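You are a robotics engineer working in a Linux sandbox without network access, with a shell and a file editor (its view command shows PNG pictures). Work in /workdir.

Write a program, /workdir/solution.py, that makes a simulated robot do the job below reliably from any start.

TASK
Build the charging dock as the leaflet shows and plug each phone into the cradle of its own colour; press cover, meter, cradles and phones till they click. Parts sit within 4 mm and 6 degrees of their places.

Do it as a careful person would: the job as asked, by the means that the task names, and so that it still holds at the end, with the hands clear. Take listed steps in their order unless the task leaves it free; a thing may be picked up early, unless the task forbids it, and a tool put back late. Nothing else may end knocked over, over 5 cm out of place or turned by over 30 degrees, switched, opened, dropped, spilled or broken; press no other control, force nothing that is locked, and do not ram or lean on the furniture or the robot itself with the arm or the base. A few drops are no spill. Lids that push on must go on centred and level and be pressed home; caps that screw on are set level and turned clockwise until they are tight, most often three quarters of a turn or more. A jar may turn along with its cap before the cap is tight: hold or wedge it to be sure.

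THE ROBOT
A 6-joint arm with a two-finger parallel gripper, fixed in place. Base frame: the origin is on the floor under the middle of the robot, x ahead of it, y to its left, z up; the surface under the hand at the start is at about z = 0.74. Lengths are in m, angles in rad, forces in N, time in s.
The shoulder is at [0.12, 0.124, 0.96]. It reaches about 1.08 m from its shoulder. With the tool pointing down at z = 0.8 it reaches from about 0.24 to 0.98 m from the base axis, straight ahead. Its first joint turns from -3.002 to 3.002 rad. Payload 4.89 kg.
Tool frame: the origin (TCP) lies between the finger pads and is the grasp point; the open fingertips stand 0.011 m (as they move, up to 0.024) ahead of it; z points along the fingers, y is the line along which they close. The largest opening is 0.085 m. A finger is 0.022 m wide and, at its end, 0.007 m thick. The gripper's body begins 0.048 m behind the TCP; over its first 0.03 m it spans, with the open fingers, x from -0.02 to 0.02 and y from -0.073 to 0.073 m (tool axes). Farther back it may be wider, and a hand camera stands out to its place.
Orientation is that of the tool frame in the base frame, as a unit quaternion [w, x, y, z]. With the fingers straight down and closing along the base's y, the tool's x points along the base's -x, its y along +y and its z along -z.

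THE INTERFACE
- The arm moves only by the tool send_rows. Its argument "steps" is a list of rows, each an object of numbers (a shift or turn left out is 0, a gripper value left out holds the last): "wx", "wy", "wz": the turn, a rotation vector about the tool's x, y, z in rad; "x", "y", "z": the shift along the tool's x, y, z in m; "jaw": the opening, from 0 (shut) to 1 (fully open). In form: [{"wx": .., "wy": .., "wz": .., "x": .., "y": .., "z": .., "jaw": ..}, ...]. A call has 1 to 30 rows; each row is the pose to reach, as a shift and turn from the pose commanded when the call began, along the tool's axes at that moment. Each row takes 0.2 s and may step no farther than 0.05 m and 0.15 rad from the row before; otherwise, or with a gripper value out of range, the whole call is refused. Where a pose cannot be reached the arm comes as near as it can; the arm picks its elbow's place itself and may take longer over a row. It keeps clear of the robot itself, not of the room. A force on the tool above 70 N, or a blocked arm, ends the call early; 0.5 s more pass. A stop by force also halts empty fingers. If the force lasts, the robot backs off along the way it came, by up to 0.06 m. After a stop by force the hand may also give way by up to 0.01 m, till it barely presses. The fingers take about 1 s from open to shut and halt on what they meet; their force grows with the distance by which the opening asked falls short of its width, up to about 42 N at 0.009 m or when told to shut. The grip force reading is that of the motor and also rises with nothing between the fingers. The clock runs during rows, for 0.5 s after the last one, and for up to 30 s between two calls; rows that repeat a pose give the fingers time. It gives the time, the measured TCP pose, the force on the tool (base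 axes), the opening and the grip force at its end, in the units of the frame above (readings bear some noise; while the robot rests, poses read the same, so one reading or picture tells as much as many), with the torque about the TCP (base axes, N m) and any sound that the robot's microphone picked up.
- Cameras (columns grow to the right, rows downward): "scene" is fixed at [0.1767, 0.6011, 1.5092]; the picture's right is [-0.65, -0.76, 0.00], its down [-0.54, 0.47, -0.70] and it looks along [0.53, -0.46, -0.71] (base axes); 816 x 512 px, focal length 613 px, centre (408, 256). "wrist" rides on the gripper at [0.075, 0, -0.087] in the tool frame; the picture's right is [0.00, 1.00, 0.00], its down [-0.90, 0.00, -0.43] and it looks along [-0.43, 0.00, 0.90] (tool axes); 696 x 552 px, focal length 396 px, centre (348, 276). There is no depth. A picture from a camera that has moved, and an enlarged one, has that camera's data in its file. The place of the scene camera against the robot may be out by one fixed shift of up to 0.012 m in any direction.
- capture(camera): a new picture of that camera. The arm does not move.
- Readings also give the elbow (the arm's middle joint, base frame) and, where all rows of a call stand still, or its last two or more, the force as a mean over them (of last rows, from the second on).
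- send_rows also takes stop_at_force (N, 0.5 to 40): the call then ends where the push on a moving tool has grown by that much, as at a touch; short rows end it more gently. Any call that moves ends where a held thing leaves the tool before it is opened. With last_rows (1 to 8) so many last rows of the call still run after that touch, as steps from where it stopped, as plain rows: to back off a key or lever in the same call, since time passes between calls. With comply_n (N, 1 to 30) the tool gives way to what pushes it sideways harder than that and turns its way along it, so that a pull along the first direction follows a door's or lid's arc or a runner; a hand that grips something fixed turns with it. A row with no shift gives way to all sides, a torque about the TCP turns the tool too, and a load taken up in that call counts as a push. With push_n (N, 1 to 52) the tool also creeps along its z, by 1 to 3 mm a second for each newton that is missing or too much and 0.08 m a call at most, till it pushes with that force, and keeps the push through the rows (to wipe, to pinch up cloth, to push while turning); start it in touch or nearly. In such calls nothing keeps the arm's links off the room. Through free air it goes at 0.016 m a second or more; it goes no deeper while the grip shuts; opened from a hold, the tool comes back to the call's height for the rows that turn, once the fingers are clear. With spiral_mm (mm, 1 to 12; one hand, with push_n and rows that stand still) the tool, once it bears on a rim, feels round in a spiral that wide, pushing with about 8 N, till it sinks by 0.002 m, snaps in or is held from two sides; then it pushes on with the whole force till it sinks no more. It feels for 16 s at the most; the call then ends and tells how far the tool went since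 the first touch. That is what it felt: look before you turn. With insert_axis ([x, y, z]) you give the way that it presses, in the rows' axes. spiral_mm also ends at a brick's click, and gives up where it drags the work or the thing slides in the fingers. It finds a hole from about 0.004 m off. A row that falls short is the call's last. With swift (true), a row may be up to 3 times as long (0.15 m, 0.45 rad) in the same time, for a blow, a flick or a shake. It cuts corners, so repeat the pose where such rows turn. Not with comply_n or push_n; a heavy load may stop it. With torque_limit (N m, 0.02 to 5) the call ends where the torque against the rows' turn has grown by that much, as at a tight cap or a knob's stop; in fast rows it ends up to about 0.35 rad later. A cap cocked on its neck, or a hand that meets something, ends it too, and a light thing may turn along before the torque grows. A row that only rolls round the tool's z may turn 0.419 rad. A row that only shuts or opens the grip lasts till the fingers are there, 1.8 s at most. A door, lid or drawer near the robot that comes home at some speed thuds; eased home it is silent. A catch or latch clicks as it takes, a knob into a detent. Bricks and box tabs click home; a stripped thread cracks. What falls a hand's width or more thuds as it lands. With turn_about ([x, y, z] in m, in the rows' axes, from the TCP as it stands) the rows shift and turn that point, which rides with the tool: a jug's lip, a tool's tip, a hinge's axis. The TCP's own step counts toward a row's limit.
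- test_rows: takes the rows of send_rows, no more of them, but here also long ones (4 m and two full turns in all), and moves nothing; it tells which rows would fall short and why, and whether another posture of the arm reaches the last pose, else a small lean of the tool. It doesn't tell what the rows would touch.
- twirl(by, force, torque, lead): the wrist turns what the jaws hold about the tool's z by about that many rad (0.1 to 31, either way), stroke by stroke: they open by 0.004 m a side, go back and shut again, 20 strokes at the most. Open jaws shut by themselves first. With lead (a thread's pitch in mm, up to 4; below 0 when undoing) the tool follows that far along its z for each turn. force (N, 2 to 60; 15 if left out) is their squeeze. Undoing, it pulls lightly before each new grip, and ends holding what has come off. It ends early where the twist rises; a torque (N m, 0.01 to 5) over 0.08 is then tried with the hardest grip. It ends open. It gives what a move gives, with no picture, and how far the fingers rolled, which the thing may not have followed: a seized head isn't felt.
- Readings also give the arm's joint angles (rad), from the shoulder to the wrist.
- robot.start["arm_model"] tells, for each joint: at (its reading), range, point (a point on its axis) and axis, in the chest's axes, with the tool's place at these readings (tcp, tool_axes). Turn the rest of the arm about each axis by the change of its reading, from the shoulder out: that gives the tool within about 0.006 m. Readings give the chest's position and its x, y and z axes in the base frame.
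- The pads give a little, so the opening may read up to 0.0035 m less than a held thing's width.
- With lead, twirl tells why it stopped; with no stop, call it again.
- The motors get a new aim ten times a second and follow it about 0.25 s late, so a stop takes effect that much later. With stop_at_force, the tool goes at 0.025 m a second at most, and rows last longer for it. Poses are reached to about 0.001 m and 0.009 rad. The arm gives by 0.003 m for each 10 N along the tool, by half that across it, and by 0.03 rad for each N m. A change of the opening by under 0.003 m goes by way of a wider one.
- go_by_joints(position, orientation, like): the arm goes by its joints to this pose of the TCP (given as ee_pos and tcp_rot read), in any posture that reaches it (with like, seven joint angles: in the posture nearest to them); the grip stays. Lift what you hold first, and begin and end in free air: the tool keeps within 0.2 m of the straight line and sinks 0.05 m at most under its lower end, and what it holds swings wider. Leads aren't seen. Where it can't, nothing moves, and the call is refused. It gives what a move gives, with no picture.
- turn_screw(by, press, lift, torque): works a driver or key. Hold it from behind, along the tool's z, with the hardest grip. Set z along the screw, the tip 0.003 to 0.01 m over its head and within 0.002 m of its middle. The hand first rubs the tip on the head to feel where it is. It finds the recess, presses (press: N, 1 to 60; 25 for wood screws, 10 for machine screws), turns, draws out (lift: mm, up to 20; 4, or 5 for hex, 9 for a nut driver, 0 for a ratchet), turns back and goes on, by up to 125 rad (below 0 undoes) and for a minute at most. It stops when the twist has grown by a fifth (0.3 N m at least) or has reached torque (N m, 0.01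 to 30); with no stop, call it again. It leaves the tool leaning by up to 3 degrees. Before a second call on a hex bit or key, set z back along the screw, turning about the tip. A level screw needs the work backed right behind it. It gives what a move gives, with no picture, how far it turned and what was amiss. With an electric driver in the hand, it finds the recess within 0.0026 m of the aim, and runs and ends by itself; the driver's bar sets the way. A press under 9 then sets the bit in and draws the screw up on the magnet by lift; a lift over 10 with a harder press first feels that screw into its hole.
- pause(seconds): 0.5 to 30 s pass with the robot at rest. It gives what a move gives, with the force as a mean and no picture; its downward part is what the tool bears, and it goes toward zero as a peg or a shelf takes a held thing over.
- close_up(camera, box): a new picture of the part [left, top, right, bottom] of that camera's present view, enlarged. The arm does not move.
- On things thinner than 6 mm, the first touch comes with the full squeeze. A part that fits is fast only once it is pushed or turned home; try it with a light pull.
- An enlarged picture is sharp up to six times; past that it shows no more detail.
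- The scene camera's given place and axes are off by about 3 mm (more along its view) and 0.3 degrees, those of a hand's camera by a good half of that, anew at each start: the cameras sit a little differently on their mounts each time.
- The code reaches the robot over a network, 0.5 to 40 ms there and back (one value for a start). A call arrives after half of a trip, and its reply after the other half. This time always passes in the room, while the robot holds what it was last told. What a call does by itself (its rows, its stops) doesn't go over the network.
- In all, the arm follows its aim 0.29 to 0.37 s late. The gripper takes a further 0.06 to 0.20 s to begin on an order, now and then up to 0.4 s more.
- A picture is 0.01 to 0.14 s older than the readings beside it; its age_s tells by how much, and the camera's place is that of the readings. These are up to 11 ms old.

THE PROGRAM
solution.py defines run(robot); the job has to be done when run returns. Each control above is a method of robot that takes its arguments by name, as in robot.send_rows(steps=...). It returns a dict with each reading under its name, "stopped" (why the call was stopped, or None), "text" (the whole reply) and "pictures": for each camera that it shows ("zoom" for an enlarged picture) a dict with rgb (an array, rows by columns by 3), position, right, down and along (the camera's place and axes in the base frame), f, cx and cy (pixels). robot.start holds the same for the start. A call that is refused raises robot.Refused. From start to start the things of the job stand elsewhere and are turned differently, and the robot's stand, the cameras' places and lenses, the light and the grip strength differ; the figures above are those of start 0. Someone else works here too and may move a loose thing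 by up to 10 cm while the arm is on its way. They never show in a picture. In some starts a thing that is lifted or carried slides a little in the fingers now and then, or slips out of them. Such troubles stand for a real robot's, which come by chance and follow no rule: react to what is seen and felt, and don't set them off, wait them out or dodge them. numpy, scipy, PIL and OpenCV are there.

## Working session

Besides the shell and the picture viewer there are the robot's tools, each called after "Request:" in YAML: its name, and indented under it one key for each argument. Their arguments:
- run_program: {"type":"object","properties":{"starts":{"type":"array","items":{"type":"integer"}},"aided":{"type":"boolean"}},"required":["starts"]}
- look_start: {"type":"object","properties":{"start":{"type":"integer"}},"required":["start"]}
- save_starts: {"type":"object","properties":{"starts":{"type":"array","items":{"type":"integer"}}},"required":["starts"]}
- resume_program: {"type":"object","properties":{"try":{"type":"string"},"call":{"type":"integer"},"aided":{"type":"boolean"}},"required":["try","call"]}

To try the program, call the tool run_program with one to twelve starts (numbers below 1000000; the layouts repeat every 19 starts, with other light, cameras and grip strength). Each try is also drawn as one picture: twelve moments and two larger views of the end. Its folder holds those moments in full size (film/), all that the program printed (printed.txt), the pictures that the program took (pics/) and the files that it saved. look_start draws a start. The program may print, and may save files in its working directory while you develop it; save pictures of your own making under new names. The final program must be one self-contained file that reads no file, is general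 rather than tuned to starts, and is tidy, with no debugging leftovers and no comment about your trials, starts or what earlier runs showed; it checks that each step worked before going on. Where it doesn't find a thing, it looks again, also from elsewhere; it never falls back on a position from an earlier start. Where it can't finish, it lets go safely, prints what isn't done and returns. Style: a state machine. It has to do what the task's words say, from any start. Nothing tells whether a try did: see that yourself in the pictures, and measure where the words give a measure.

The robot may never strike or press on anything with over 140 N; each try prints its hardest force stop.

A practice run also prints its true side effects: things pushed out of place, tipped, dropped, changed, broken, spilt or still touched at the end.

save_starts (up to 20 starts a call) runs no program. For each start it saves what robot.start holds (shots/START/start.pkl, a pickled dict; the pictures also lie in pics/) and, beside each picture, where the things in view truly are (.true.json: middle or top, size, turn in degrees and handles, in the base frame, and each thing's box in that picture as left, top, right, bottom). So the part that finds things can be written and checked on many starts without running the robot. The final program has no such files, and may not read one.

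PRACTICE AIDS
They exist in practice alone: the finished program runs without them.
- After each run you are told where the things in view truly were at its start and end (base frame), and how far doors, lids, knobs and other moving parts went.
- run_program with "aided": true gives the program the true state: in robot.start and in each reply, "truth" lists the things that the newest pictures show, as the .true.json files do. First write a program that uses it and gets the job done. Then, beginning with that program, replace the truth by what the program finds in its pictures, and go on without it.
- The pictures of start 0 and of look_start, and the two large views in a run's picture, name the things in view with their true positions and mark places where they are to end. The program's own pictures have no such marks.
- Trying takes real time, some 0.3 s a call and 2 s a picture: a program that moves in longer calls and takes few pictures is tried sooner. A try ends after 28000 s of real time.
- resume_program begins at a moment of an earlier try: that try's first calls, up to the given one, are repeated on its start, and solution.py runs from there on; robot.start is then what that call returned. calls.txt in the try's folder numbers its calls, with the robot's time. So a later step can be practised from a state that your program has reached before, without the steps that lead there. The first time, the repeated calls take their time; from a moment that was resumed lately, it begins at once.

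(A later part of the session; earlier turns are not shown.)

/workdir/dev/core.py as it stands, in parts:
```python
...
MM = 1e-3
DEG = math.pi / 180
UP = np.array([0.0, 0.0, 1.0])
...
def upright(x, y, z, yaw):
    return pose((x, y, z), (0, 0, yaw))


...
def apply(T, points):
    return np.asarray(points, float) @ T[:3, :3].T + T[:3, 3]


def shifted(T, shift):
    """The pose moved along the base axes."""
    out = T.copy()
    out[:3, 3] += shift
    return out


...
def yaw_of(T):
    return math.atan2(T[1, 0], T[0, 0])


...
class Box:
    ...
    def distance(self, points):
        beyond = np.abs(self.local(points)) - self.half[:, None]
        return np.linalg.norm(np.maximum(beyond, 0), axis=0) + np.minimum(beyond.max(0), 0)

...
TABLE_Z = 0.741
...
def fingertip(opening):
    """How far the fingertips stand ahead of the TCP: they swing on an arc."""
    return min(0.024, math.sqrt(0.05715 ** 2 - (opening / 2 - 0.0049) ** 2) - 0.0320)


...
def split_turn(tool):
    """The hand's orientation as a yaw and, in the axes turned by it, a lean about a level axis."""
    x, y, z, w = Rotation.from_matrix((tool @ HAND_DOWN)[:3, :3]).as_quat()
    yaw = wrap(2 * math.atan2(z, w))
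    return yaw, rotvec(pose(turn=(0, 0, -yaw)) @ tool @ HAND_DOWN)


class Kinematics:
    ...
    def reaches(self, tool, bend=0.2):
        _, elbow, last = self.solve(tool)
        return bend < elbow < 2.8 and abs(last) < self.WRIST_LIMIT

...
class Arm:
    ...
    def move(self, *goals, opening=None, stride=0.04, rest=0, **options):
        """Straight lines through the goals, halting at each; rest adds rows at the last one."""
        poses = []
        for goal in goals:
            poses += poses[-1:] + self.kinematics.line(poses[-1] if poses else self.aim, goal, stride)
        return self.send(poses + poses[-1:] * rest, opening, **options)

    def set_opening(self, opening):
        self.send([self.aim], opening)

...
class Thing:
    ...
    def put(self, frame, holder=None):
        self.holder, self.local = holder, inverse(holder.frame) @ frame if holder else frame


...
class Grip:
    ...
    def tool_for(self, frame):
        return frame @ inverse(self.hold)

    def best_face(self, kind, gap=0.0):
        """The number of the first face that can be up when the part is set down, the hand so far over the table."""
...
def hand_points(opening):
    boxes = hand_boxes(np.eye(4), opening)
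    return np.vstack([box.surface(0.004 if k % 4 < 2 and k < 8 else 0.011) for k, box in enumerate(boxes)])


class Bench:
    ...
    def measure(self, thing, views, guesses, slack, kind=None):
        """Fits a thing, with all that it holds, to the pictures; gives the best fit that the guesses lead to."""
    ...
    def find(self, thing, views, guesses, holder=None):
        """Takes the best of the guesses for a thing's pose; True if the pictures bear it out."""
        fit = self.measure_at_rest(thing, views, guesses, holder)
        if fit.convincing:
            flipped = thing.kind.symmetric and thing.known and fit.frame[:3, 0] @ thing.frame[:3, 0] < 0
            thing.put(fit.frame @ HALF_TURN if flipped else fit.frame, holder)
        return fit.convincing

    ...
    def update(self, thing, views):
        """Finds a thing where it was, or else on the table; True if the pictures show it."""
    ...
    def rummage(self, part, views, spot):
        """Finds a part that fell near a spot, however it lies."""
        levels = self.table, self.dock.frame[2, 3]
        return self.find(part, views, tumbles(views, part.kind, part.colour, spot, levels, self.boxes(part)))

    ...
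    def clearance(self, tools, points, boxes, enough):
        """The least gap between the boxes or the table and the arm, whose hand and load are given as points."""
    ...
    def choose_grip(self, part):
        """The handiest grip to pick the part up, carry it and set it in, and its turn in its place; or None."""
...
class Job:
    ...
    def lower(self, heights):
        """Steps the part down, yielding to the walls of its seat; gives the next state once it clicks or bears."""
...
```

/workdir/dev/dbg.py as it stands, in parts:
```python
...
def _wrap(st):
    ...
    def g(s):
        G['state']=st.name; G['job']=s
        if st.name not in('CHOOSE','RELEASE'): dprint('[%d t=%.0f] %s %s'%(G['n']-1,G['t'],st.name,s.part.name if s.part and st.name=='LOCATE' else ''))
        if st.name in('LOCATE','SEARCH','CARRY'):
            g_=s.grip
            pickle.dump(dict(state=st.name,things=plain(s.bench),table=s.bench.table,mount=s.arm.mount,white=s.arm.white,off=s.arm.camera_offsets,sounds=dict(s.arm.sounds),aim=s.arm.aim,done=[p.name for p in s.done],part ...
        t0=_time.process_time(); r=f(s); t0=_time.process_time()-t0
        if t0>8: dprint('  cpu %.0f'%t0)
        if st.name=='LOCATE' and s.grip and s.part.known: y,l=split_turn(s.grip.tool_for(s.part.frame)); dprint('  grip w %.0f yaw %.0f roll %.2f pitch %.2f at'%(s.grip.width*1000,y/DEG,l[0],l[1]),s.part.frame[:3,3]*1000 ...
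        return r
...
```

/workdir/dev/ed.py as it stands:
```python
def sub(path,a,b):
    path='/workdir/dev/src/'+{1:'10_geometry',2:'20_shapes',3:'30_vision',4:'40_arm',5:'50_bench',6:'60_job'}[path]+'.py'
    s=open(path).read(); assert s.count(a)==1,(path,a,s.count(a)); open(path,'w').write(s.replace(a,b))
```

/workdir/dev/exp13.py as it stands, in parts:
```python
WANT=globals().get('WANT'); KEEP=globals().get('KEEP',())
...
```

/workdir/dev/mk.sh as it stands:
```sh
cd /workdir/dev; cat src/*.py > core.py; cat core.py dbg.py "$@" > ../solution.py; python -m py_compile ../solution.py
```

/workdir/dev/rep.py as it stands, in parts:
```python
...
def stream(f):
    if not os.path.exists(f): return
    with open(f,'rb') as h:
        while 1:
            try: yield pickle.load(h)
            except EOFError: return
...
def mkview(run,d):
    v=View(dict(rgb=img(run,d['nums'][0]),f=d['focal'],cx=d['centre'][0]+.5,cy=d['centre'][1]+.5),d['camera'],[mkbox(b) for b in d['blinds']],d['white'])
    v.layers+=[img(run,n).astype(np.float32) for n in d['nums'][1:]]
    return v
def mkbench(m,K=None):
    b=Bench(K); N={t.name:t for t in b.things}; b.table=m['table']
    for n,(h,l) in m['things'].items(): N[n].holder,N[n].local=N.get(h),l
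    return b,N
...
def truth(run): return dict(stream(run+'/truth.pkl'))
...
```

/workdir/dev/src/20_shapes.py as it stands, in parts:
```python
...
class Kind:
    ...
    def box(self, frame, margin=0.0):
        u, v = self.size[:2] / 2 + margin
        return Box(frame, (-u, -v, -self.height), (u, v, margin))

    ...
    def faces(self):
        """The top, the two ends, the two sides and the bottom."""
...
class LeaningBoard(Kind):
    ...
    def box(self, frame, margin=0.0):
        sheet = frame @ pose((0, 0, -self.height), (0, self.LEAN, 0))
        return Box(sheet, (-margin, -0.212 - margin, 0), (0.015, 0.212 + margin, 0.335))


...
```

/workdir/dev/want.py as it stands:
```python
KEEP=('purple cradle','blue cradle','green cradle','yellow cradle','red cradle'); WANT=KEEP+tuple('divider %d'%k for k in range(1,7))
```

View /tmp/s.png

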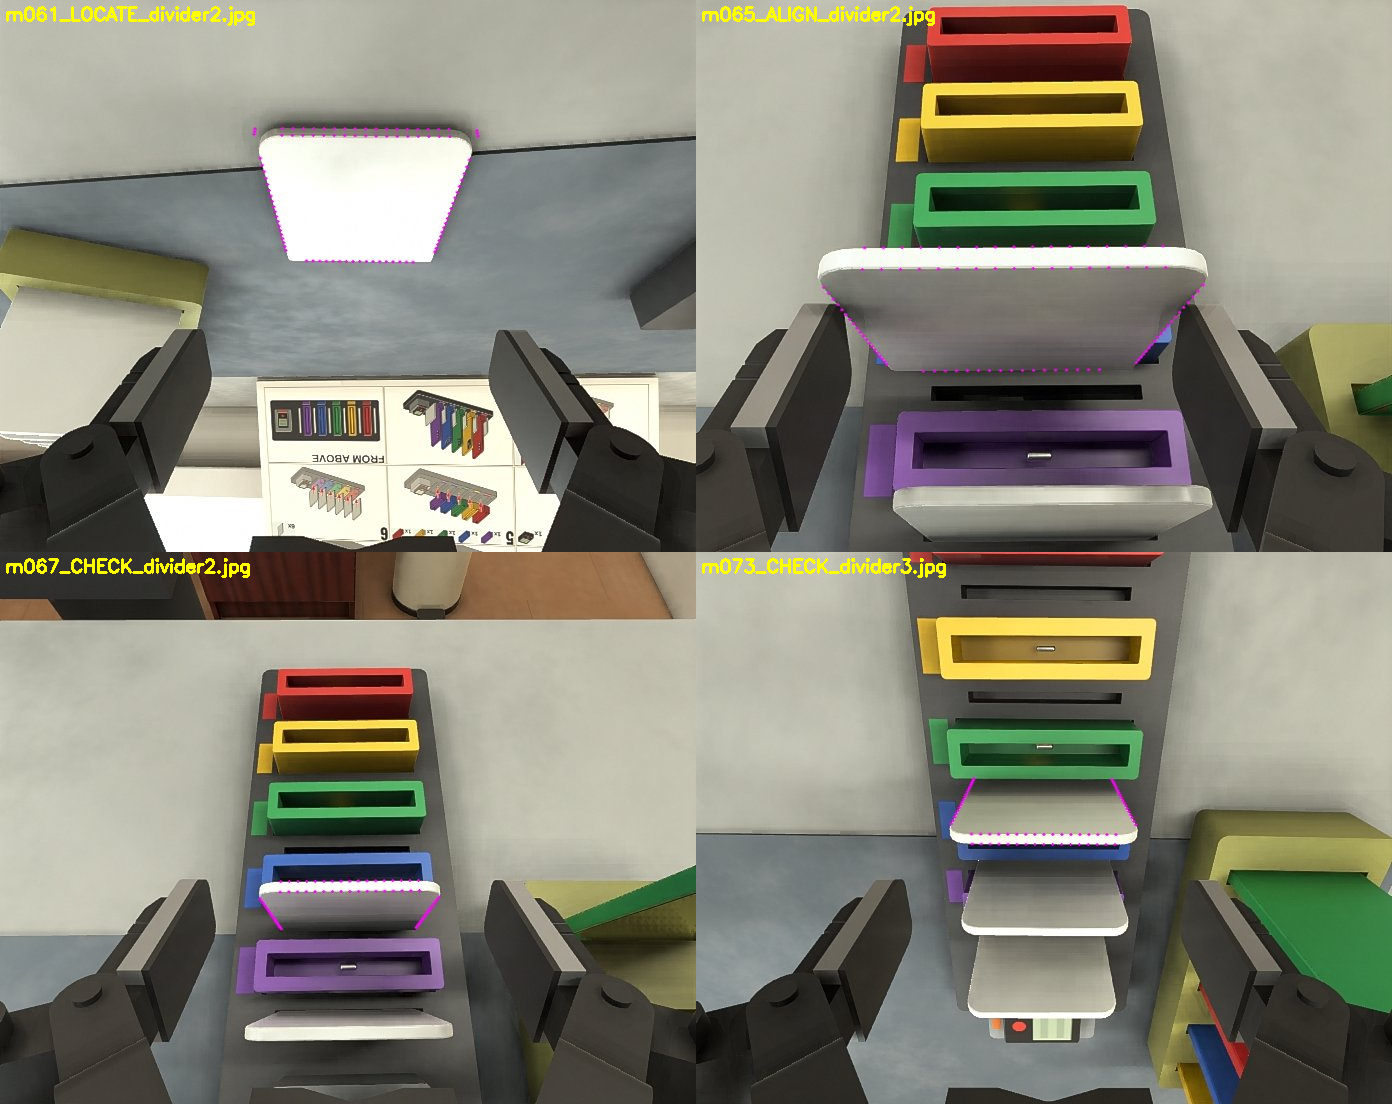

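```bash
cd /workdir/dev && cat > e_tmp.py <<'E'
from ed import sub
# thin faces
sub(2,'''    @property
    def rest(self):
''','''    @property
    def flat(self):
        """Whether the thing is a mere plate on the table while this face is up."""
        return self.size[2] < 0.01

    @property
    def rest(self):
''')
sub(5,'''            if steady and apply(tool, hand_points(self.width))[:, 2].min() > gap:''',
'''            if steady and apply(tool, hand_points(self.width))[:, 2].min() > (-SKIM - MM if face.flat else gap):''')
sub(5,'''    flat = face.size[2] < 0.01
    depth = face.size[2] - 0.3 * MM if flat else''','''    depth = face.size[2] - 0.3 * MM if face.flat else''')
sub(5,'''grip.best_face(kind, 0 if flat else 2.5 * MM)''','''grip.best_face(kind, 2.5 * MM)''')
sub(5,'''HOVER = 52 * MM
''','''HOVER = 52 * MM
SKIM = 6 * MM  # how far below a lying plate the fingers feel for the table
''')
# resting prior
sub(5,'''        kind = thing.kind.all_round
        turns =''','''        kind = thing.kind.all_round
        guesses = [self.settled(kind, guess) for guess in guesses]
        turns =''')
sub(5,'''        fits = [self.measure(thing, views, [guess], (*0.005 - 0.003 * abs(guess[2, :3]), 0.05, 0.05, 0.05), kind)
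                for guess in guesses]
''','''        fits = []
        for guess in guesses:
            up = abs(guess[2, :3])
            tilt = 0.015 if up.max() > 0.99999 else 0.05
            fits.append(self.measure(thing, views, [guess], (*0.005 - 0.003 * up, *tilt + (0.05 - tilt) * up), kind))
''')
sub(5,'''    def measure_at_rest(self, thing, views, guesses, holder):''','''    def settled(self, kind, frame):
        """The pose laid squarely on the table, if it nearly lies so."""
        face = kind.upper_face(frame)
        top = frame @ face.frame
        if top[2, 2] > 0.98 and abs(top[2, 3] - face.size[2] - self.table) < 5 * MM:
            return upright(*top[:2, 3], self.table, yaw_of(top)) @ face.rest
        return frame

    def measure_at_rest(self, thing, views, guesses, holder):''')
sub(5,'''    @property
    def upper_face(self):
        return max(self.kind.faces, key=lambda face: (self.frame @ face.frame)[2, 2])
''','''    @property
    def upper_face(self):
        return self.kind.upper_face(self.frame)
''')
sub(2,'''    @cached_property
    def all_round(self):''','''    def upper_face(self, frame):
        return max(self.faces, key=lambda face: (frame @ face.frame)[2, 2])

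    @cached_property
    def all_round(self):''')
# sites and free spots
sub(5,'''        self.table = TABLE_Z
''','''        self.table = TABLE_Z
        self.sites = {}
''')
sub(5,'''            if not thing.holder:
                self.update(thing, views)
''','''            if not thing.holder and self.update(thing, views) and thing is not self.board:
                self.sites.setdefault(thing, thing.frame[:2, 3])
''')
sub(5,'''        boxes, number = self.boxes(part), grip.best_face(part.kind)
        if number is not None:
            places = [thing.frame[:2, 3] for thing in self.things if thing.known and thing is not self.board]
            spots = np.vstack([np.linspace(a, b, 6)[1:-1] for a, b in itertools.combinations(places, 2)])
            spots = np.column_stack([spots, np.full(len(spots), self.table)])
            room = np.min([box.distance(spots) for box in boxes], axis=0) - part.kind.size[:2].max() / 2
            way = np.linalg.norm(spots[:, :2] - part.frame[:2, 3], axis=1)
            order = np.argsort(0.05 * way + 0.2 * abs(np.hypot(*spots.T[:2]) - 0.6) - np.minimum(room, 0.1))
            order = order[(room[order] > 0.01) & (way[order] > 0.04)][:20]
            rest = part.kind.faces[number].rest
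            yaw = split_turn(grip.tool_for(part.frame))[0] - split_turn(grip.tool_for(rest))[0]
            for k, eighths in itertools.product(order, (1, -1, 0, 2, -2, 3, -3, 4)):
                frame = upright(*spots[k], yaw + eighths * math.pi / 4) @ rest
                tool = grip.tool_for(frame)
                if self.kinematics.reaches(tool) and self.clearance([tool], hand_points(grip.opening), boxes, MM) > 0:
                    yield frame
        yield part.frame
''','''        number = grip.best_face(part.kind)
        if number is not None:
            frames = list(self.room_for(part, grip, part.kind.faces[number]))
            yield from (frame for frame in frames[:40] if self.leads_on(part, frame, number))
            yield from frames
        yield part.frame

    def room_for(self, part, grip, face):
        """Poses with that face up that the hand can reach, on the clear table between the places where things stood."""
        boxes, hand = self.boxes(part), hand_points(grip.opening)
        spots = np.vstack([np.linspace(a, b, 6)[1:-1] for a, b in itertools.combinations(self.sites.values(), 2)])
        spots = np.column_stack([spots, np.full(len(spots), self.table)])
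        room = np.min([box.distance(spots) for box in boxes], axis=0) - math.hypot(*face.size[:2]) / 2
        way = np.linalg.norm(spots[:, :2] - part.frame[:2, 3], axis=1)
        order = np.argsort(0.05 * way + 0.2 * abs(np.hypot(*spots.T[:2]) - 0.6) - np.minimum(room, 0.1))
        order = order[(room[order] > 0.01) & (way[order] > 0.04)][:20]
        yaw = split_turn(grip.tool_for(part.frame))[0] - split_turn(grip.tool_for(face.rest))[0]
        for k, eighths in itertools.product(order, (1, -1, 0, 2, -2, 3, -3, 4)):
            frame = upright(*spots[k], yaw + eighths * math.pi / 4) @ face.rest
            tool = shifted(grip.tool_for(frame), UP * SKIM * face.flat)
            if self.kinematics.reaches(tool) and self.clearance([tool], hand, boxes, MM) > 0:
                yield frame

    def leads_on(self, part, frame, number):
        """Whether a part that is set down so can next go to its place, or be turned to a better face."""
        before = part.holder, part.local
        part.put(frame)
        choice = self.choose_grip(part)
        part.holder, part.local = before
        return choice is not None and (not choice[0].askew or choice[0].best_face(part.kind, 2.5 * MM) < number)
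''')
sub(6,'''                if self.arm.tool[2, 3] - tool[2, 3] < 7 * MM:''','''                if self.arm.tool[2, 3] - tool[2, 3] < SKIM + 2 * MM:''')
sub(6,'''        """Lowers the fingers around the part, deeper if they have shut over it before, shuts them and lifts it."""
        arm, part = self.arm, self.part
        tool = self.grip.tool_for(part.frame)
        arm.move(shifted(tool, UP * (self.grip.depth + 6 * MM)))
        if arm.move(shifted(tool, -UP * 2 * MM * min(self.empty_grasps, 3)), stop_at_force=7):
            arm.set_opening(0)
''','''        """Lowers the fingers around the part, deeper if they have shut over it before, shuts them and lifts it.

        Beside a lying plate they feel for the table, and rise by as much as they will swing down in shutting.
        """
        arm, part = self.arm, self.part
        tool, flat = self.grip.tool_for(part.frame), part.upper_face.flat
        arm.move(shifted(tool, UP * (self.grip.depth + 6 * MM)))
        deeper = SKIM if flat else 2 * MM * min(self.empty_grasps, 3)
        around = arm.move(shifted(tool, -UP * deeper), stop_at_force=7)
        if flat and not around and arm.tool[2, 3] < tool[2, 3] + MM:
            swing = (fingertip(arm.opening) - fingertip(self.grip.width)) * tool[2, 2]
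            around = arm.move(shifted(arm.tool, UP * (swing - MM)))
        if around:
            arm.set_opening(0)
''')
E
python e_tmp.py && sed -i "s/    b=Bench(K); N={t.name:t for t in b.things}; b.table=m\['table'\]/    b=Bench(K); N={t.name:t for t in b.things}; b.table=m['table']; b.sites=m.get('sites',{})/" rep.py && sed -i "s/pickle.dump(dict(state=st.name,things=plain(s.bench),/pickle.dump(dict(state=st.name,sites={t.name:v for t,v in s.bench.sites.items()},things=plain(s.bench),/" dbg.py && sh mk.sh want.py exp13.py; awk 'length>120' src/*.py; cat t_rum.py
```

```text
from rep import *
import sys,time
run='/workdir/runs/'+sys.argv[1]; rows=[]
for m in stream(run+'/rummage.pkl'):
    if str(m['n']) not in sys.argv[2:]: 
        if len(sys.argv)==2: print(m['n'],m['thing'],len(m['views']))
        continue
    b,N=mkbench(m); p=N[m['thing']]; p.fallen=True; views=[mkview(run,d) for d in m['views']]; kind=p.kind
    turns=[kind.turned(t) for t in (np.zeros(3),*math.pi*np.eye(3))]; fits=[]
    for g in tumbles(views,kind,p.colour,m['spot'],(b.table,b.table+.022),b.boxes(p))[:2]:
        for t in turns:
            f=b.measure_at_rest(p,views,[g@t],None); fits.append(f)
            print(m['n'],p.name,apply(f.frame,(0,0,-kind.height/2))*1000,f.frame[2,:3]*100,'z',f.frame[:2,2]*100,'sup %.2f seen %.2f merit %.2f ev %.2f'%(f.support,f.seen,f.merit,f.seen*(2*f.support-1)+f.merit/2))
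    f=max(fits,key=lambda f:f.seen*(2*f.support-1)+f.merit/2); c=apply(f.frame,(0,0,-kind.height/2)); ims=[]
    for v in views:
        u=v.project(c).astype(int); im=np.pad(v.rgb.astype(np.uint8),((150,150),(150,150),(0,0)))[u[1]+100:u[1]+200,u[0]+100:u[0]+200]
        ims.append(cv2.resize(im,(220,220),interpolation=cv2.INTER_CUBIC))
    rows.append(np.hstack(ims+[ims[0]*0]*(6-len(ims))))
if rows: cv2.imwrite('/tmp/s.png',np.vstack(rows)[...,::-1])
```

```bash
cd /workdir/dev && cat > want.py <<'E'
KEEP=('power module','cover','meter','purple cradle','blue cradle','green cradle','yellow cradle','red cradle'); WANT=KEEP+tuple('divider %d'%k for k in range(1,7))
E
sh mk.sh want.py exp13.py; OMP_NUM_THREADS=1 python - <<'E'
from rep import *
import time
for run in sorted(glob.glob('/workdir/runs/036*'))[:3]:
  T=truth(run)
  for m in list(stream(run+'/rummage.pkl'))[:5]:
    b,N=mkbench(m); p=N[m['thing']]; p.fallen=True; views=[mkview(run,d) for d in m['views']]
    r=b.rummage(p,views,m['spot']); k=max(x for x in T if x<=m['n'])
    if r:
        mid=apply(p.frame,(0,0,-0.04)); ds=[t for j in T if m['n']-14<j<=m['n'] for t in T[j] if t['name']=='divider']; d=min(ds,key=lambda d:np.linalg.norm(d['centre']-mid))
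        print(run[-7:],m['n'],p.name,'err',(mid-d['centre'])*1000,'up',p.frame[2,:3]*100,'true tilt',d['tilt'],d['yaw'],'z axis yaw %.0f'%(math.atan2(p.frame[1,2],p.frame[0,2])/DEG))
    else: print(run[-7:],m['n'],p.name,'not found')
E
```

```text
start19 150 divider 1 err [ 0.4  0.2 -0.2] up [-100.    -0.3   -0.8] true tilt 90 166.0 z axis yaw 157
start19 267 divider 2 err [ 0.6 -0.2  0.2] up [100.   -1.1  -2.3] true tilt 90 -122.0 z axis yaw -119
start19 309 divider 3 err [-4.7 -2.4 -0.1] up [ 2.2  3.6 99.9] true tilt 5 -6.0 z axis yaw 51
start22 142 divider 1 err [0.2 0.7 0.7] up [ 96.1 -12.6 -24.7] true tilt 104 -1.0 z axis yaw 29
start22 224 divider 1 err [ 0.3  0.3 -0. ] up [ 96.7 -10.6 -23. ] true tilt 104 -1.0 z axis yaw 24
start22 250 divider 2 err [ 0.4 -0.5  0.9] up [-94.5  -0.5  32.8] true tilt 70 -91.0 z axis yaw 89
start22 325 divider 3 err [-0.1 -0.1  0.6] up [-100.     0.4   -0. ] true tilt 90 146.0 z axis yaw 148
start22 347 divider 3 err [-0.1 -0.3  0.7] up [-100.     0.5   -0.2] true tilt 90 148.0 z axis yaw 148
start25 140 divider 1 err [ 0.4 -0.1  0.8] up [-92.3 -21.1  32.2] true tilt 71 -98.0 z axis yaw 118
start25 193 divider 2 err [ 0.5 -0.3 -0.1] up [-100.     0.2    0.4] true tilt 90 -89.0 z axis yaw -9
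start25 233 divider 2 err [ 0.5  0.2 -0.3] up [-100.     0.2    0.1] true tilt 90 -9.0 z axis yaw -9
start25 327 divider 3 err [ 0.  -0.9 -0.7] up [ 3.7  0.5 99.9] true tilt 2 -16.0 z axis yaw -9
start25 348 divider 3 err [ 0.3 -0.2 -0.2] up [-100.     0.1    0.3] true tilt 90 -13.0 z axis yaw -13
```

Request:
run_program:
  starts: [19,22,25,28,31,34]
  aided: true

```text
start 19: the program ran to its end; ended at 1325 s after 754 calls; force stops 0; side effects: none; picture: runs/037_start19/film.png
truly, at the start (base frame, m): dock base middle [0.571, 0.254, 0.752], turned 174.0 degrees; power module middle [0.802, 0.115, 0.756], turned 114.0 degrees; divider middle [0.635, -0.101, 0.787], turned -21.0 degrees; divider middle [0.667, -0.113, 0.787], turned -21.0 degrees; divider middle [0.697, -0.125, 0.787], turned -21.0 degrees; divider middle [0.727, -0.136, 0.787], turned -21.0 degrees; divider middle [0.754, -0.146, 0.787], turned -21.0 degrees; divider middle [0.784, -0.158, 0.787], turned -21.0 degrees; module cover middle [0.676, 0.079, 0.756], turned 67.0 degrees; current meter middle [0.798, 0.001, 0.75], turned 19.0 degrees; red cradle middle [0.544, 0.098, 0.754], turned -103.0 degrees; red mended phone middle [0.764, 0.488, 0.822], turned 179.0 degrees; yellow cradle middle [0.799, 0.398, 0.756], turned -93.0 degrees; yellow mended phone middle [0.844, 0.486, 0.822], turned 179.0 degrees; green cradle middle [0.877, -0.012, 0.756], turned -130.0 degrees; green mended phone middle [0.684, 0.489, 0.822], turned 179.0 degrees
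truly, at the end (base frame, m): dock base middle [0.57, 0.254, 0.752], turned 174.0 degrees; divider middle [0.757, 0.045, 0.744], turned 176.0 degrees; divider middle [0.665, 0.244, 0.79], turned -6.0 degrees; divider middle [0.569, 0.26, 0.795], turned -6.0 degrees; module cover middle [0.453, 0.266, 0.776], turned 174.0 degrees; current meter middle [0.453, 0.266, 0.792], turned 174.0 degrees; red cradle middle [0.689, 0.242, 0.772], turned -6.0 degrees; red mended phone middle [0.764, 0.488, 0.822], turned 179.0 degrees; yellow cradle middle [0.647, 0.246, 0.772], turned -6.0 degrees; yellow mended phone middle [0.844, 0.486, 0.822], turned 179.0 degrees; green mended phone middle [0.684, 0.489, 0.822], turned 179.0 degrees; blue mended phone middle [0.804, 0.487, 0.822], turned 179.0 degrees; purple cradle middle [0.522, 0.259, 0.771], turned -6.0 degrees; purple mended phone middle [0.724, 0.488, 0.822], turned 179.0 degrees; divider stand middle [0.711, -0.13, 0.753], turned -111.0 degrees; leaflet middle [1.032, 0.195, 0.873], turned -90.0 degrees
Not done: divider 1, divider 3, divider 6, purple phone, blue phone, green phone, yellow phone, red phone

start 22: the program ran to its end; ended at 792 s after 444 calls; force stops 0; side effects: none; picture: runs/037_start22/film.png
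truly, at the start (base frame, m): dock base middle [0.663, -0.353, 0.753], turned -91.0 degrees; power module middle [0.817, -0.433, 0.756], turned -14.0 degrees; divider middle [0.523, -0.718, 0.786], turned 9.0 degrees; divider middle [0.558, -0.712, 0.786], turned 9.0 degrees; divider middle [0.59, -0.707, 0.786], turned 9.0 degrees; divider middle [0.618, -0.703, 0.787], turned 9.0 degrees; divider middle [0.65, -0.698, 0.787], turned 9.0 degrees; divider middle [0.681, -0.693, 0.787], turned 9.0 degrees; module cover middle [0.5, -0.474, 0.754], turned 32.0 degrees; current meter middle [0.709, -0.569, 0.75], turned -1.0 degrees; red cradle middle [0.52, -0.248, 0.754], turned -163.0 degrees; red mended phone middle [0.68, -0.125, 0.822], turned 177.0 degrees; yellow cradle middle [0.506, -0.093, 0.754], turned 43.0 degrees; yellow mended phone middle [0.76, -0.129, 0.822], turned 177.0 degrees; green cradle middle [0.597, -0.583, 0.756], turned -86.0 degrees; green mended phone middle [0.6, -0.122, 0.822], turned 177.0 degrees
truly, at the end (base frame, m): dock base middle [0.663, -0.353, 0.753], turned -91.0 degrees; divider middle [0.665, -0.21, 0.79], turned -91.0 degrees; divider middle [0.663, -0.378, 0.79], turned -91.0 degrees; divider middle [0.656, -0.413, 0.788], turned -91.0 degrees; divider middle [0.664, -0.256, 0.79], turned -91.0 degrees; divider middle [0.664, -0.413, 0.792], turned 89.0 degrees; divider middle [0.65, -0.405, 0.808], turned 89.0 degrees; module cover middle [0.661, -0.471, 0.778], turned -91.0 degrees; current meter middle [0.661, -0.471, 0.794], turned -91.0 degrees; red cradle middle [0.665, -0.234, 0.772], turned -91.0 degrees; red mended phone middle [0.68, -0.125, 0.822], turned 177.0 degrees; yellow cradle middle [0.664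, -0.276, 0.772], turned 89.0 degrees; yellow mended phone middle [0.76, -0.129, 0.822], turned 177.0 degrees; green cradle middle [0.663, -0.318, 0.772], turned -91.0 degrees; green mended phone middle [0.6, -0.122, 0.822], turned 177.0 degrees; blue cradle middle [0.663, -0.36, 0.772], turned 89.0 degrees
Not done: purple phone, blue phone, green phone, yellow phone, red phone

start 25: the program ran to its end; ended at 976 s after 548 calls; force stops 0; side effects: none; picture: runs/037_start25/film.png
truly, at the start (base frame, m): dock base middle [0.69, 0.195, 0.753], turned -90.0 degrees; power module middle [0.527, 0.16, 0.754], turned -98.0 degrees; divider middle [0.636, -0.045, 0.787], turned -16.0 degrees; divider middle [0.67, -0.055, 0.787], turned -16.0 degrees; divider middle [0.701, -0.063, 0.787], turned -16.0 degrees; divider middle [0.731, -0.072, 0.787], turned -16.0 degrees; divider middle [0.759, -0.08, 0.787], turned -16.0 degrees; divider middle [0.79, -0.088, 0.787], turned -16.0 degrees; module cover middle [0.889, -0.096, 0.756], turned 114.0 degrees; current meter middle [0.823, -0.216, 0.748], turned 5.0 degrees; red cradle middle [0.873, 0.082, 0.756], turned -15.0 degrees; red mended phone middle [0.638, 0.437, 0.821], turned -179.0 degrees; yellow cradle middle [0.871, 0.289, 0.756], turned -66.0 degrees; yellow mended phone middle [0.718, 0.438, 0.822], turned -179.0 degrees; green cradle middle [0.531, 0.254, 0.754], turned -47.0 degrees; green mended phone middle [0.558, 0.436, 0.821], turned -179.0 degrees
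truly, at the end (base frame, m): dock base middle [0.689, 0.195, 0.753], turned -90.0 degrees; divider middle [0.689, 0.335, 0.79], turned -90.0 degrees; divider middle [0.689, 0.296, 0.79], turned 90.0 degrees; divider middle [0.689, 0.248, 0.79], turned 90.0 degrees; divider middle [0.689, 0.209, 0.79], turned -90.0 degrees; divider middle [0.688, 0.125, 0.792], turned 89.0 degrees; divider middle [0.762, -0.08, 0.796], turned -18.0 degrees; module cover middle [0.689, 0.077, 0.778], turned -90.0 degrees; current meter middle [0.689, 0.077, 0.794], turned -90.0 degrees; red cradle middle [0.689, 0.314, 0.772], turned -90.0 degrees; red mended phone middle [0.638, 0.437, 0.821], turned -179.0 degrees; yellow cradle middle [0.689, 0.272, 0.772], turned -90.0 degrees; yellow mended phone middle [0.718, 0.438, 0.822], turned -179.0 degrees; green cradle middle [0.689, 0.23, 0.772], turned -90.0 degrees; green mended phone middle [0.558, 0.436, 0.821], turned -179.0 degrees; blue cradle middle [0.689, 0.188, 0.772], turned -90.0 degrees
Not done: divider 2, purple phone, blue phone, green phone, yellow phone, red phone

start 28: the program crashed; ended at 781 s after 536 calls; force stops 0; side effects: none; picture: runs/037_start28/film.png
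truly, at the start (base frame, m): dock base middle [0.427, 0.284, 0.752], turned 0.0 degrees; power module middle [0.384, 0.177, 0.754], turned 37.0 degrees; divider middle [0.512, -0.048, 0.787], turned -29.0 degrees; divider middle [0.542, -0.065, 0.787], turned -29.0 degrees; divider middle [0.57, -0.08, 0.787], turned -29.0 degrees; divider middle [0.598, -0.096, 0.787], turned -29.0 degrees; divider middle [0.624, -0.11, 0.787], turned -29.0 degrees; divider middle [0.652, -0.125, 0.787], turned -29.0 degrees; module cover middle [0.699, 0.143, 0.756], turned 125.0 degrees; current meter middle [0.393, -0.036, 0.748], turned 167.0 degrees; red cradle middle [0.48, 0.114, 0.756], turned -14.0 degrees; red mended phone middle [0.54, 0.419, 0.821], turned 179.0 degrees; yellow cradle middle [0.698, 0.494, 0.756], turned -172.0 degrees; yellow mended phone middle [0.62, 0.419, 0.822], turned 179.0 degrees; green cradle middle [0.555, 0.074, 0.756], turned -142.0 degrees; green mended phone middle [0.46, 0.42, 0.821], turned 179.0 degrees
truly, at the end (base frame, m): dock base middle [0.426, 0.284, 0.752], turned 0.0 degrees; divider middle [0.512, -0.048, 0.787], turned -29.0 degrees; divider middle [0.227, 0.276, 0.742], turned 65.0 degrees; divider middle [0.373, 0.283, 0.789], turned 0.0 degrees; divider middle [0.415, 0.283, 0.789], turned -180.0 degrees; divider middle [0.451, 0.28, 0.795], turned 0.0 degrees; divider middle [0.499, 0.279, 0.796], turned 0.0 degrees; module cover middle [0.544, 0.284, 0.778], turned 0.0 degrees; current meter middle [0.544, 0.284, 0.794], turned 0.0 degrees; red cradle middle [0.307, 0.283, 0.77], turned 0.0 degrees; red mended phone middle [0.54, 0.419, 0.821], turned 179.0 degrees; yellow cradle middle [0.349, 0.283, 0.771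], turned -180.0 degrees; yellow mended phone middle [0.62, 0.419, 0.822], turned 179.0 degrees; green cradle middle [0.391, 0.283, 0.771], turned 0.0 degrees; green mended phone middle [0.46, 0.42, 0.821], turned 179.0 degrees; blue cradle middle [0.433, 0.284, 0.771], turned 0.0 degrees
ols/robot_link.py", line 74, in <module>
  File "solution.py", line 1805, in run
    def run(robot): Job(_Spy(robot)).run()
                    ~~~~~~~~~~~~~~~~~~~~^^
  File "solution.py", line 1339, in run
    state = getattr(self, state.name.lower())()
  File "solution.py", line 1776, in g
    t0=_time.process_time(); r=f(s); t0=_time.process_time()-t0
                               ~^^^
  File "solution.py", line 1487, in survey
    self.bench.take_stock(self.views)
    ~~~~~~~~~~~~~~~~~~~~~^^^^^^^^^^^^
  File "solution.py", line 1144, in take_stock
    if not thing.holder and self.update(thing, views) and thing is not self.board:
                            ~~~~~~~~~~~^^^^^^^^^^^^^^
  File "solution.py", line 1119, in update
    found = (thing.known and self.find(thing, views, [thing.frame], thing.holder)
                             ~~~~~~~~~^^^^^^^^^^^^^^^^^^^^^^^^^^^^^^^^^^^^^^^^^^^
  File "solution.py", line 1090, in find
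    fit = self.measure_at_rest(thing, views, guesses, holder)
  File "solution.py", line 1070, in measure_at_rest
    return self.measure(thing, views, guesses, SLOT_SLACK if holder else TABLE_SLACK)
           ~~~~~~~~~~~~^^^^^^^^^^^^^^^^^^^^^^^^^^^^^^^^^^^^^^^^^^^^^^^^^^^^^^^^^^^^^^
  File "solution.py", line 1734, in _ms
    f=_measure(s,thing,views,guesses,slack,kind)
  File "solution.py", line 1026, in measure
    fit = fit_edges(views, edges, guess, slack, blinds, judge)
  File "solution.py", line 1726, in fit_edges
    f=_fit(views,edges,guess,slack,blinds,*a,mount_slack=mount_slack); G['last']=(edges,blinds)
  File "solution.py", line 608, in fit_edges
    fit = Fit(rough_fit(views, edges, guess, np.array(slack), blinds, judge))
              ~~~~~~~~~^^^^^^^^^^^^^^^^^^^^^^^^^^^^^^^^^^^^^^^^^^^^^^^^^^^^^
  File "solution.py", line 597, in rough_fit
    frame = frames[np.argmax(score[best] * (1 + judge(frames)))]
                                                ~~~~~^^^^^^^^
  File "solution.py", line 645, in likeness
    right, seen = np.stack([view.count_marks(marks, colour, frames, blinds) for view in views], axis=1)
                  ~~~~~~~~^^^^^^^^^^^^^^^^^^^^^^^^^^^^^^^^^^^^^^^^^^^^^^^^^^^^^^^^^^^^^^^^^^^^^^^^^^^^^
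    raise ValueError('need at least one array to stack')
ValueError: need at least one array to stack

start 31: the program ran to its end; ended at 1054 s after 647 calls; force stops 0; side effects: none; picture: runs/037_start31/film.png
truly, at the start (base frame, m): dock base middle [0.5, 0.17, 0.752], turned 66.0 degrees; power module middle [0.823, 0.023, 0.756], turned -51.0 degrees; divider middle [0.506, -0.098, 0.786], turned 8.0 degrees; divider middle [0.541, -0.093, 0.786], turned 8.0 degrees; divider middle [0.572, -0.089, 0.786], turned 8.0 degrees; divider middle [0.601, -0.085, 0.786], turned 8.0 degrees; divider middle [0.633, -0.08, 0.787], turned 8.0 degrees; divider middle [0.664, -0.076, 0.787], turned 8.0 degrees; module cover middle [0.771, -0.204, 0.755], turned 57.0 degrees; current meter middle [0.815, 0.142, 0.75], turned -12.0 degrees; red cradle middle [0.693, 0.244, 0.756], turned 17.0 degrees; red mended phone middle [0.68, 0.46, 0.822], turned 180.0 degrees; yellow cradle middle [0.478, 0.444, 0.754], turned -159.0 degrees; yellow mended phone middle [0.76, 0.46, 0.822], turned 180.0 degrees; green cradle middle [0.805, 0.253, 0.756], turned -23.0 degrees; green mended phone middle [0.6, 0.46, 0.822], turned 180.0 degrees
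truly, at the end (base frame, m): dock base middle [0.499, 0.17, 0.752], turned 66.0 degrees; divider middle [0.515, 0.217, 0.787], turned 42.0 degrees; divider middle [0.518, 0.22, 0.791], turned -138.0 degrees; divider middle [0.493, 0.157, 0.789], turned -114.0 degrees; divider middle [0.475, 0.116, 0.789], turned 66.0 degrees; divider middle [0.458, 0.078, 0.788], turned 66.0 degrees; divider middle [0.441, 0.042, 0.788], turned -115.0 degrees; module cover middle [0.548, 0.278, 0.778], turned 65.0 degrees; current meter middle [0.548, 0.277, 0.794], turned 65.0 degrees; red cradle middle [0.45, 0.062, 0.77], turned 66.0 degrees; red mended phone middle [0.68, 0.46, 0.822], turned 180.0 degrees; yellow cradle middle [0.467, 0.1, 0.771], turned 65.0 degrees; yellow mended phone middle [0.76, 0.46, 0.822], turned 180.0 degrees; green cradle middle [0.485, 0.138, 0.771], turned -114.0 degrees; green mended phone middle [0.6, 0.46, 0.822], turned 180.0 degrees; blue cradle middle [0.502, 0.176, 0.771], turned 66.0 degrees
Not done: divider 2, purple phone, blue phone, green phone, yellow phone, red phone

start 34: the program ran to its end; ended at 768 s after 454 calls; force stops 0; side effects: wd leaf3 is still touched; picture: runs/037_start34/film.png
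truly, at the start (base frame, m): dock base middle [0.59, 0.095, 0.753], turned -90.0 degrees; power module middle [0.749, 0.036, 0.756], turned -149.0 degrees; divider middle [0.415, -0.227, 0.785], turned 2.0 degrees; divider middle [0.45, -0.225, 0.785], turned 2.0 degrees; divider middle [0.482, -0.224, 0.786], turned 2.0 degrees; divider middle [0.511, -0.223, 0.786], turned 2.0 degrees; divider middle [0.543, -0.222, 0.787], turned 2.0 degrees; divider middle [0.575, -0.221, 0.787], turned 2.0 degrees; module cover middle [0.731, -0.066, 0.756], turned -71.0 degrees; current meter middle [0.461, 0.11, 0.748], turned 59.0 degrees; red cradle middle [0.681, 0.129, 0.756], turned 175.0 degrees; red mended phone middle [0.644, 0.37, 0.822], turned -178.0 degrees; yellow cradle middle [0.717, 0.249, 0.756], turned -108.0 degrees; yellow mended phone middle [0.724, 0.372, 0.822], turned -178.0 degrees; green cradle middle [0.388, 0.091, 0.754], turned 150.0 degrees; green mended phone middle [0.565, 0.367, 0.822], turned -178.0 degrees
truly, at the end (base frame, m): dock base middle [0.589, 0.095, 0.753], turned -90.0 degrees; divider middle [0.589, 0.022, 0.79], turned 90.0 degrees; divider middle [0.59, 0.064, 0.79], turned -90.0 degrees; divider middle [0.459, -0.125, 0.742], turned 168.0 degrees; divider middle [0.498, -0.265, 0.936], turned -7.0 degrees; divider middle [0.522, -0.23, 0.795], turned 1.0 degrees; divider middle [0.549, -0.231, 0.796], turned 1.0 degrees; module cover middle [0.59, -0.023, 0.778], turned -90.0 degrees; current meter middle [0.59, -0.023, 0.794], turned -90.0 degrees; red cradle middle [0.589, 0.214, 0.772], turned 90.0 degrees; red mended phone middle [0.644, 0.37, 0.822], turned -178.0 degrees; yellow cradle middle [0.589, 0.172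, 0.772], turned -90.0 degrees; yellow mended phone middle [0.724, 0.372, 0.822], turned -178.0 degrees; green cradle middle [0.589, 0.13, 0.772], turned 90.0 degrees; green mended phone middle [0.565, 0.367, 0.822], turned -178.0 degrees; blue cradle middle [0.589, 0.088, 0.772], turned -90.0 degrees
Not done: divider 3, divider 4, divider 5, divider 6, purple phone, blue phone, green phone, yellow phone, red phone
```

```bash
cd /workdir/dev && python - <<'E'
import re,glob
for f in sorted(glob.glob('/workdir/runs/037*/log.txt')):
    print('==',f.split('/')[-2]); out=None
    for l in open(f):
        l=l.strip()
        if l.startswith('DROPPED'): out=l.split()[2]+':'
        if out is None: continue
        if m:=re.match(r'\[(\d+) t=\d+\] (\w+) ?(.*)',l):
            if m[2] in('AIM','INSERT','PRESS','CARRY','GRASP','CHECK','PUSH'): out+=m[2][0].lower() if m[2]!='CHECK' else 'K'
            else: out+=' '+m[2][:3]+(m[1] if m[2] in('SEARCH',) else '')
        elif l.startswith('rummage'): out+='('+re.sub(r'\s+',' ',re.sub(r'\.\d*','',l[l.find('True') if 'True' in l else l.find('False'):]).replace('True',''))+')'
        elif l.startswith('recover') and 'True' in l: out+='(rec '+l.split('True')[1].split('[')[0].strip()+')'
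        elif l.startswith('fit') and out.endswith('LOC'): out+='%s/%s'%(l.split()[1],l.split()[-5][1:])
        elif l.startswith('fit') and out.endswith('K') and 'divider' in l: out+='{%s %s %s}'%(l.split()[1],re.sub(r'\.\d*','',l[l.find('['):l.find(']')+1]),l.split()[-3])
        elif l.startswith('grip w') and 'askew' in l: out+='*'
        elif l.startswith('RESULT'): print(out[:600],'->',l.split()[3]); out=None
    if out: print(out[:600])
E
```

```text
== 037_start19
1: SEA206( [515 158 741] [-100 -0 -0]) LOC SEA218( [515 158 741] [-100 -0 -0 ]) LOC SEA230( [515 158 741] [-100 0 -0]) LOC SEA242( [515 158 741] [-100 -0 0]) LOC -> FAILED
2: SEA261( [602 141 744] [99 4 -0]) LOCm054/.56*g PAR LOCm056/.47gc ALIaipK{m062 [ -4 0 0 3 -62 2] 0.98} -> done
3: SEA314( [516 157 738] [99 1 -7]) LOC SEA326( [516 158 741] [100 0 -0]) LOC SEA338( [515 158 743] [99 1 5]) LOC SEA350( [515 158 742] [100 0 -0]) LOC -> FAILED
4: SEA369( [585 81 742] [100 -1 -1 ]) LOCm065/.57gc ALI SEA390c ALIaipK{m072 [ -1 0 0 0 -24 0] 0.99} -> done
5: SEA421( [637 370 743] [100 0 -0]) LOCm074/.78*g PAR LOCm076/.47gc ALI SEA454c ALIaipK{m083 [ 0 -0 0 0 -9 2 ] 0.97} -> done
6: SEA484( [693 154 756] [-95 -0 30]) LOCm085/.64gc ALIaiaiaiaia ALIaiaiaiaiaia ALIaiaiaiaiaiaiaia ALI PAR LOCm099/.46gc ALIaip ALIaip ALIaip ALI PAR LOCm113/.46gc ALIaip ALIaip ALIaip ALI PAR LOCm127/.56gc ALIaip ALIaip ALIaip -> FAILED
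== 037_start22
1: SEA192(rec dock)K{m053 [ -5 -0 -0 -1 -67 -1] 0.92} -> done
2: SEA205( [ 664 -377 796] [-8 21 97]) LOCm055/.62gc ALIaipK{m061 [ 5 -0 -0 -0 65 -0] 0.97} -> done
3: SEA246( [ 661 -429 790 ] [ -1 -0 100 ]) LOCm063/.67gc ALIaipK{m069 [-0 -0 0 0 -7 2] 0.99} -> done
4: SEA288( [ 671 -248 788] [100 0 -0]) LOCm071/.81*g PAR LOCm073/.01* SEA309( [ 553 -300 743] [99 3 -0]) LOCm075/.76*g PAR LOCm077/.57gc ALIaipK{m083 [ 4 -0 -0 -1 56 0] 1.00} -> done
5: SEA362( [ 663 -298 790] [ 5 -0 99]) LOCm085/.64gc ALIaipK{m091 [ -2 0 0 1 -30 0] 0.75} -> done
6: SEA403( [ 663 -338 789] [ 0 -0 100 ]) LOCm093/.75gc ALIaiaipK{m099 [ 4 0 -0 -0 54 -0] 0.99} -> done
== 037_start25
1: SEA195( [768 -66 804] [-9 0 99]) LOCm052/.73gc ALIa ALIa ALIaiaiaiaiaiaiaia ALI PAR LOCm066/.19 SEA259( [724 -72 801] [ -8 -99 2]) LOCm068/.57gc ALIaipK{m074 [ 0 -0 -0 -0 0 2 ] 1.00} -> done
3: SEA337( [789 228 744 ] [-100 0 -2 ]) LOCm081/.99*g PAR LOCm083/.51gc ALIaipK{m089 [ 0 -0 0 -1 5 6] 1.00} -> done
4: SEA391( [768 12 755] [-94 31 1]) LOCm091/.76*g PAR LOCm093/.47gc ALIaipK{m099 [ -2 -0 -0 -0 -36 -0] 1.00} -> done
5: SEA444( [713 -0 758] [90 42 0]) LOCm101/.72*g PAR LOCm103/.78gc ALIaipK{m109 [ 0 0 0 0 -0 -2] 1.00} -> done
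6: SEA498( [588 335 754 ] [ 96 -6 -26]) LOCm111/.80*g PAR LOCm113/.72gc ALIaiaipK{m119 [ 0 0 0 -0 0 1 ] 0.98} -> done
== 037_start28
1: SEA202(rec dock)K{m053 [-7 2 0 4 -6 -0] 0.21} -> done
2: SEA215(rec dock)K{m056 [ 1 0 -0 -0 0 -3] 0.54} -> done
3: SEA228( [503 173 743] [100 -0 0]) LOCm058/.85*g PAR LOCm060/.99gc ALIaipK{m066 [ 1 -0 0 1 2 3] 0.98} -> done
4: SEA281( [407 180 741] [100 -0 0]) LOCm068/.94*g PAR LOCm070/.56gc ALIaiaiaiaia ALIaipK{m079 [ -6 -0 0 -2 -75 1] 0.96} -> done
5: SEA355( [227 276 741] [100 0 0]) LOC SEA388 SUR
== 037_start31
1: SEA218(rec divider rack) LOCm055/.47g LOCm056/.38 SEA231( [542 -93 785] [-4 0 99]) LOCm057/.65gc ALI SEA252c ALIaiaiaiaia ALIaiaiaiaiaia ALIaiaiaiaiaiaiaia ALI PARc ALI PARc ALI PAR LOCm078/.63gc ALI SEA356c ALIaiK{m085 [ 4 1 0 2 0 -3] 0.48} -> done
3: SEA403( [656 54 744] [100 -0 1 ]) LOCm089/.77*g PAR LOCm091/.55gc ALIaipK{m097 [ -3 0 1 1 -47 0] 0.96} -> done
4: SEA456( [547 13 743] [-99 -5 -0]) LOCm099/.65*g PAR LOCm101/.48gc ALIaipK{m107 [-0 0 0 1 8 6 ] 0.73} -> done
5: SEA509( [520 0 756] [96 0 27]) LOCm109/.91gc ALIaiaipK{m115 [ -4 -0 1 0 -59 2] 0.99}pK{m117 [ -5 -0 1 -0 -69 0] 0.96} -> done
6: SEA611( [510 -27 755] [94 -2 33]) LOCm119/.76gc ALIaipK{m125 [ 1 0 0 -1 13 -5] 1.00} -> done
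== 037_start34
1: SEA227( [ 491 -127 743] [100 1 -1]) LOCm053/.55gc ALIaipK{m059 [ 5 -0 -0 0 73 1] 1.00} -> done
2: SEA269( [ 486 -173 780] [26 -4 96]) LOCm061/.81g LOCm063/.83gc ALIaipK{m069 [ -5 -0 1 -0 -72 0] 0.96} -> done
3: SEA319( [ 506 -188 802] [-23 0 97]) LOCm071/.93g LOCm073/.98g SUR LOCm075/.22gc ALIa ALIa ALIa ALI PARc ALI PARc ALI PARc ALI PARc ALI PARc ALI PARc ALI PARc ALI FIN
```

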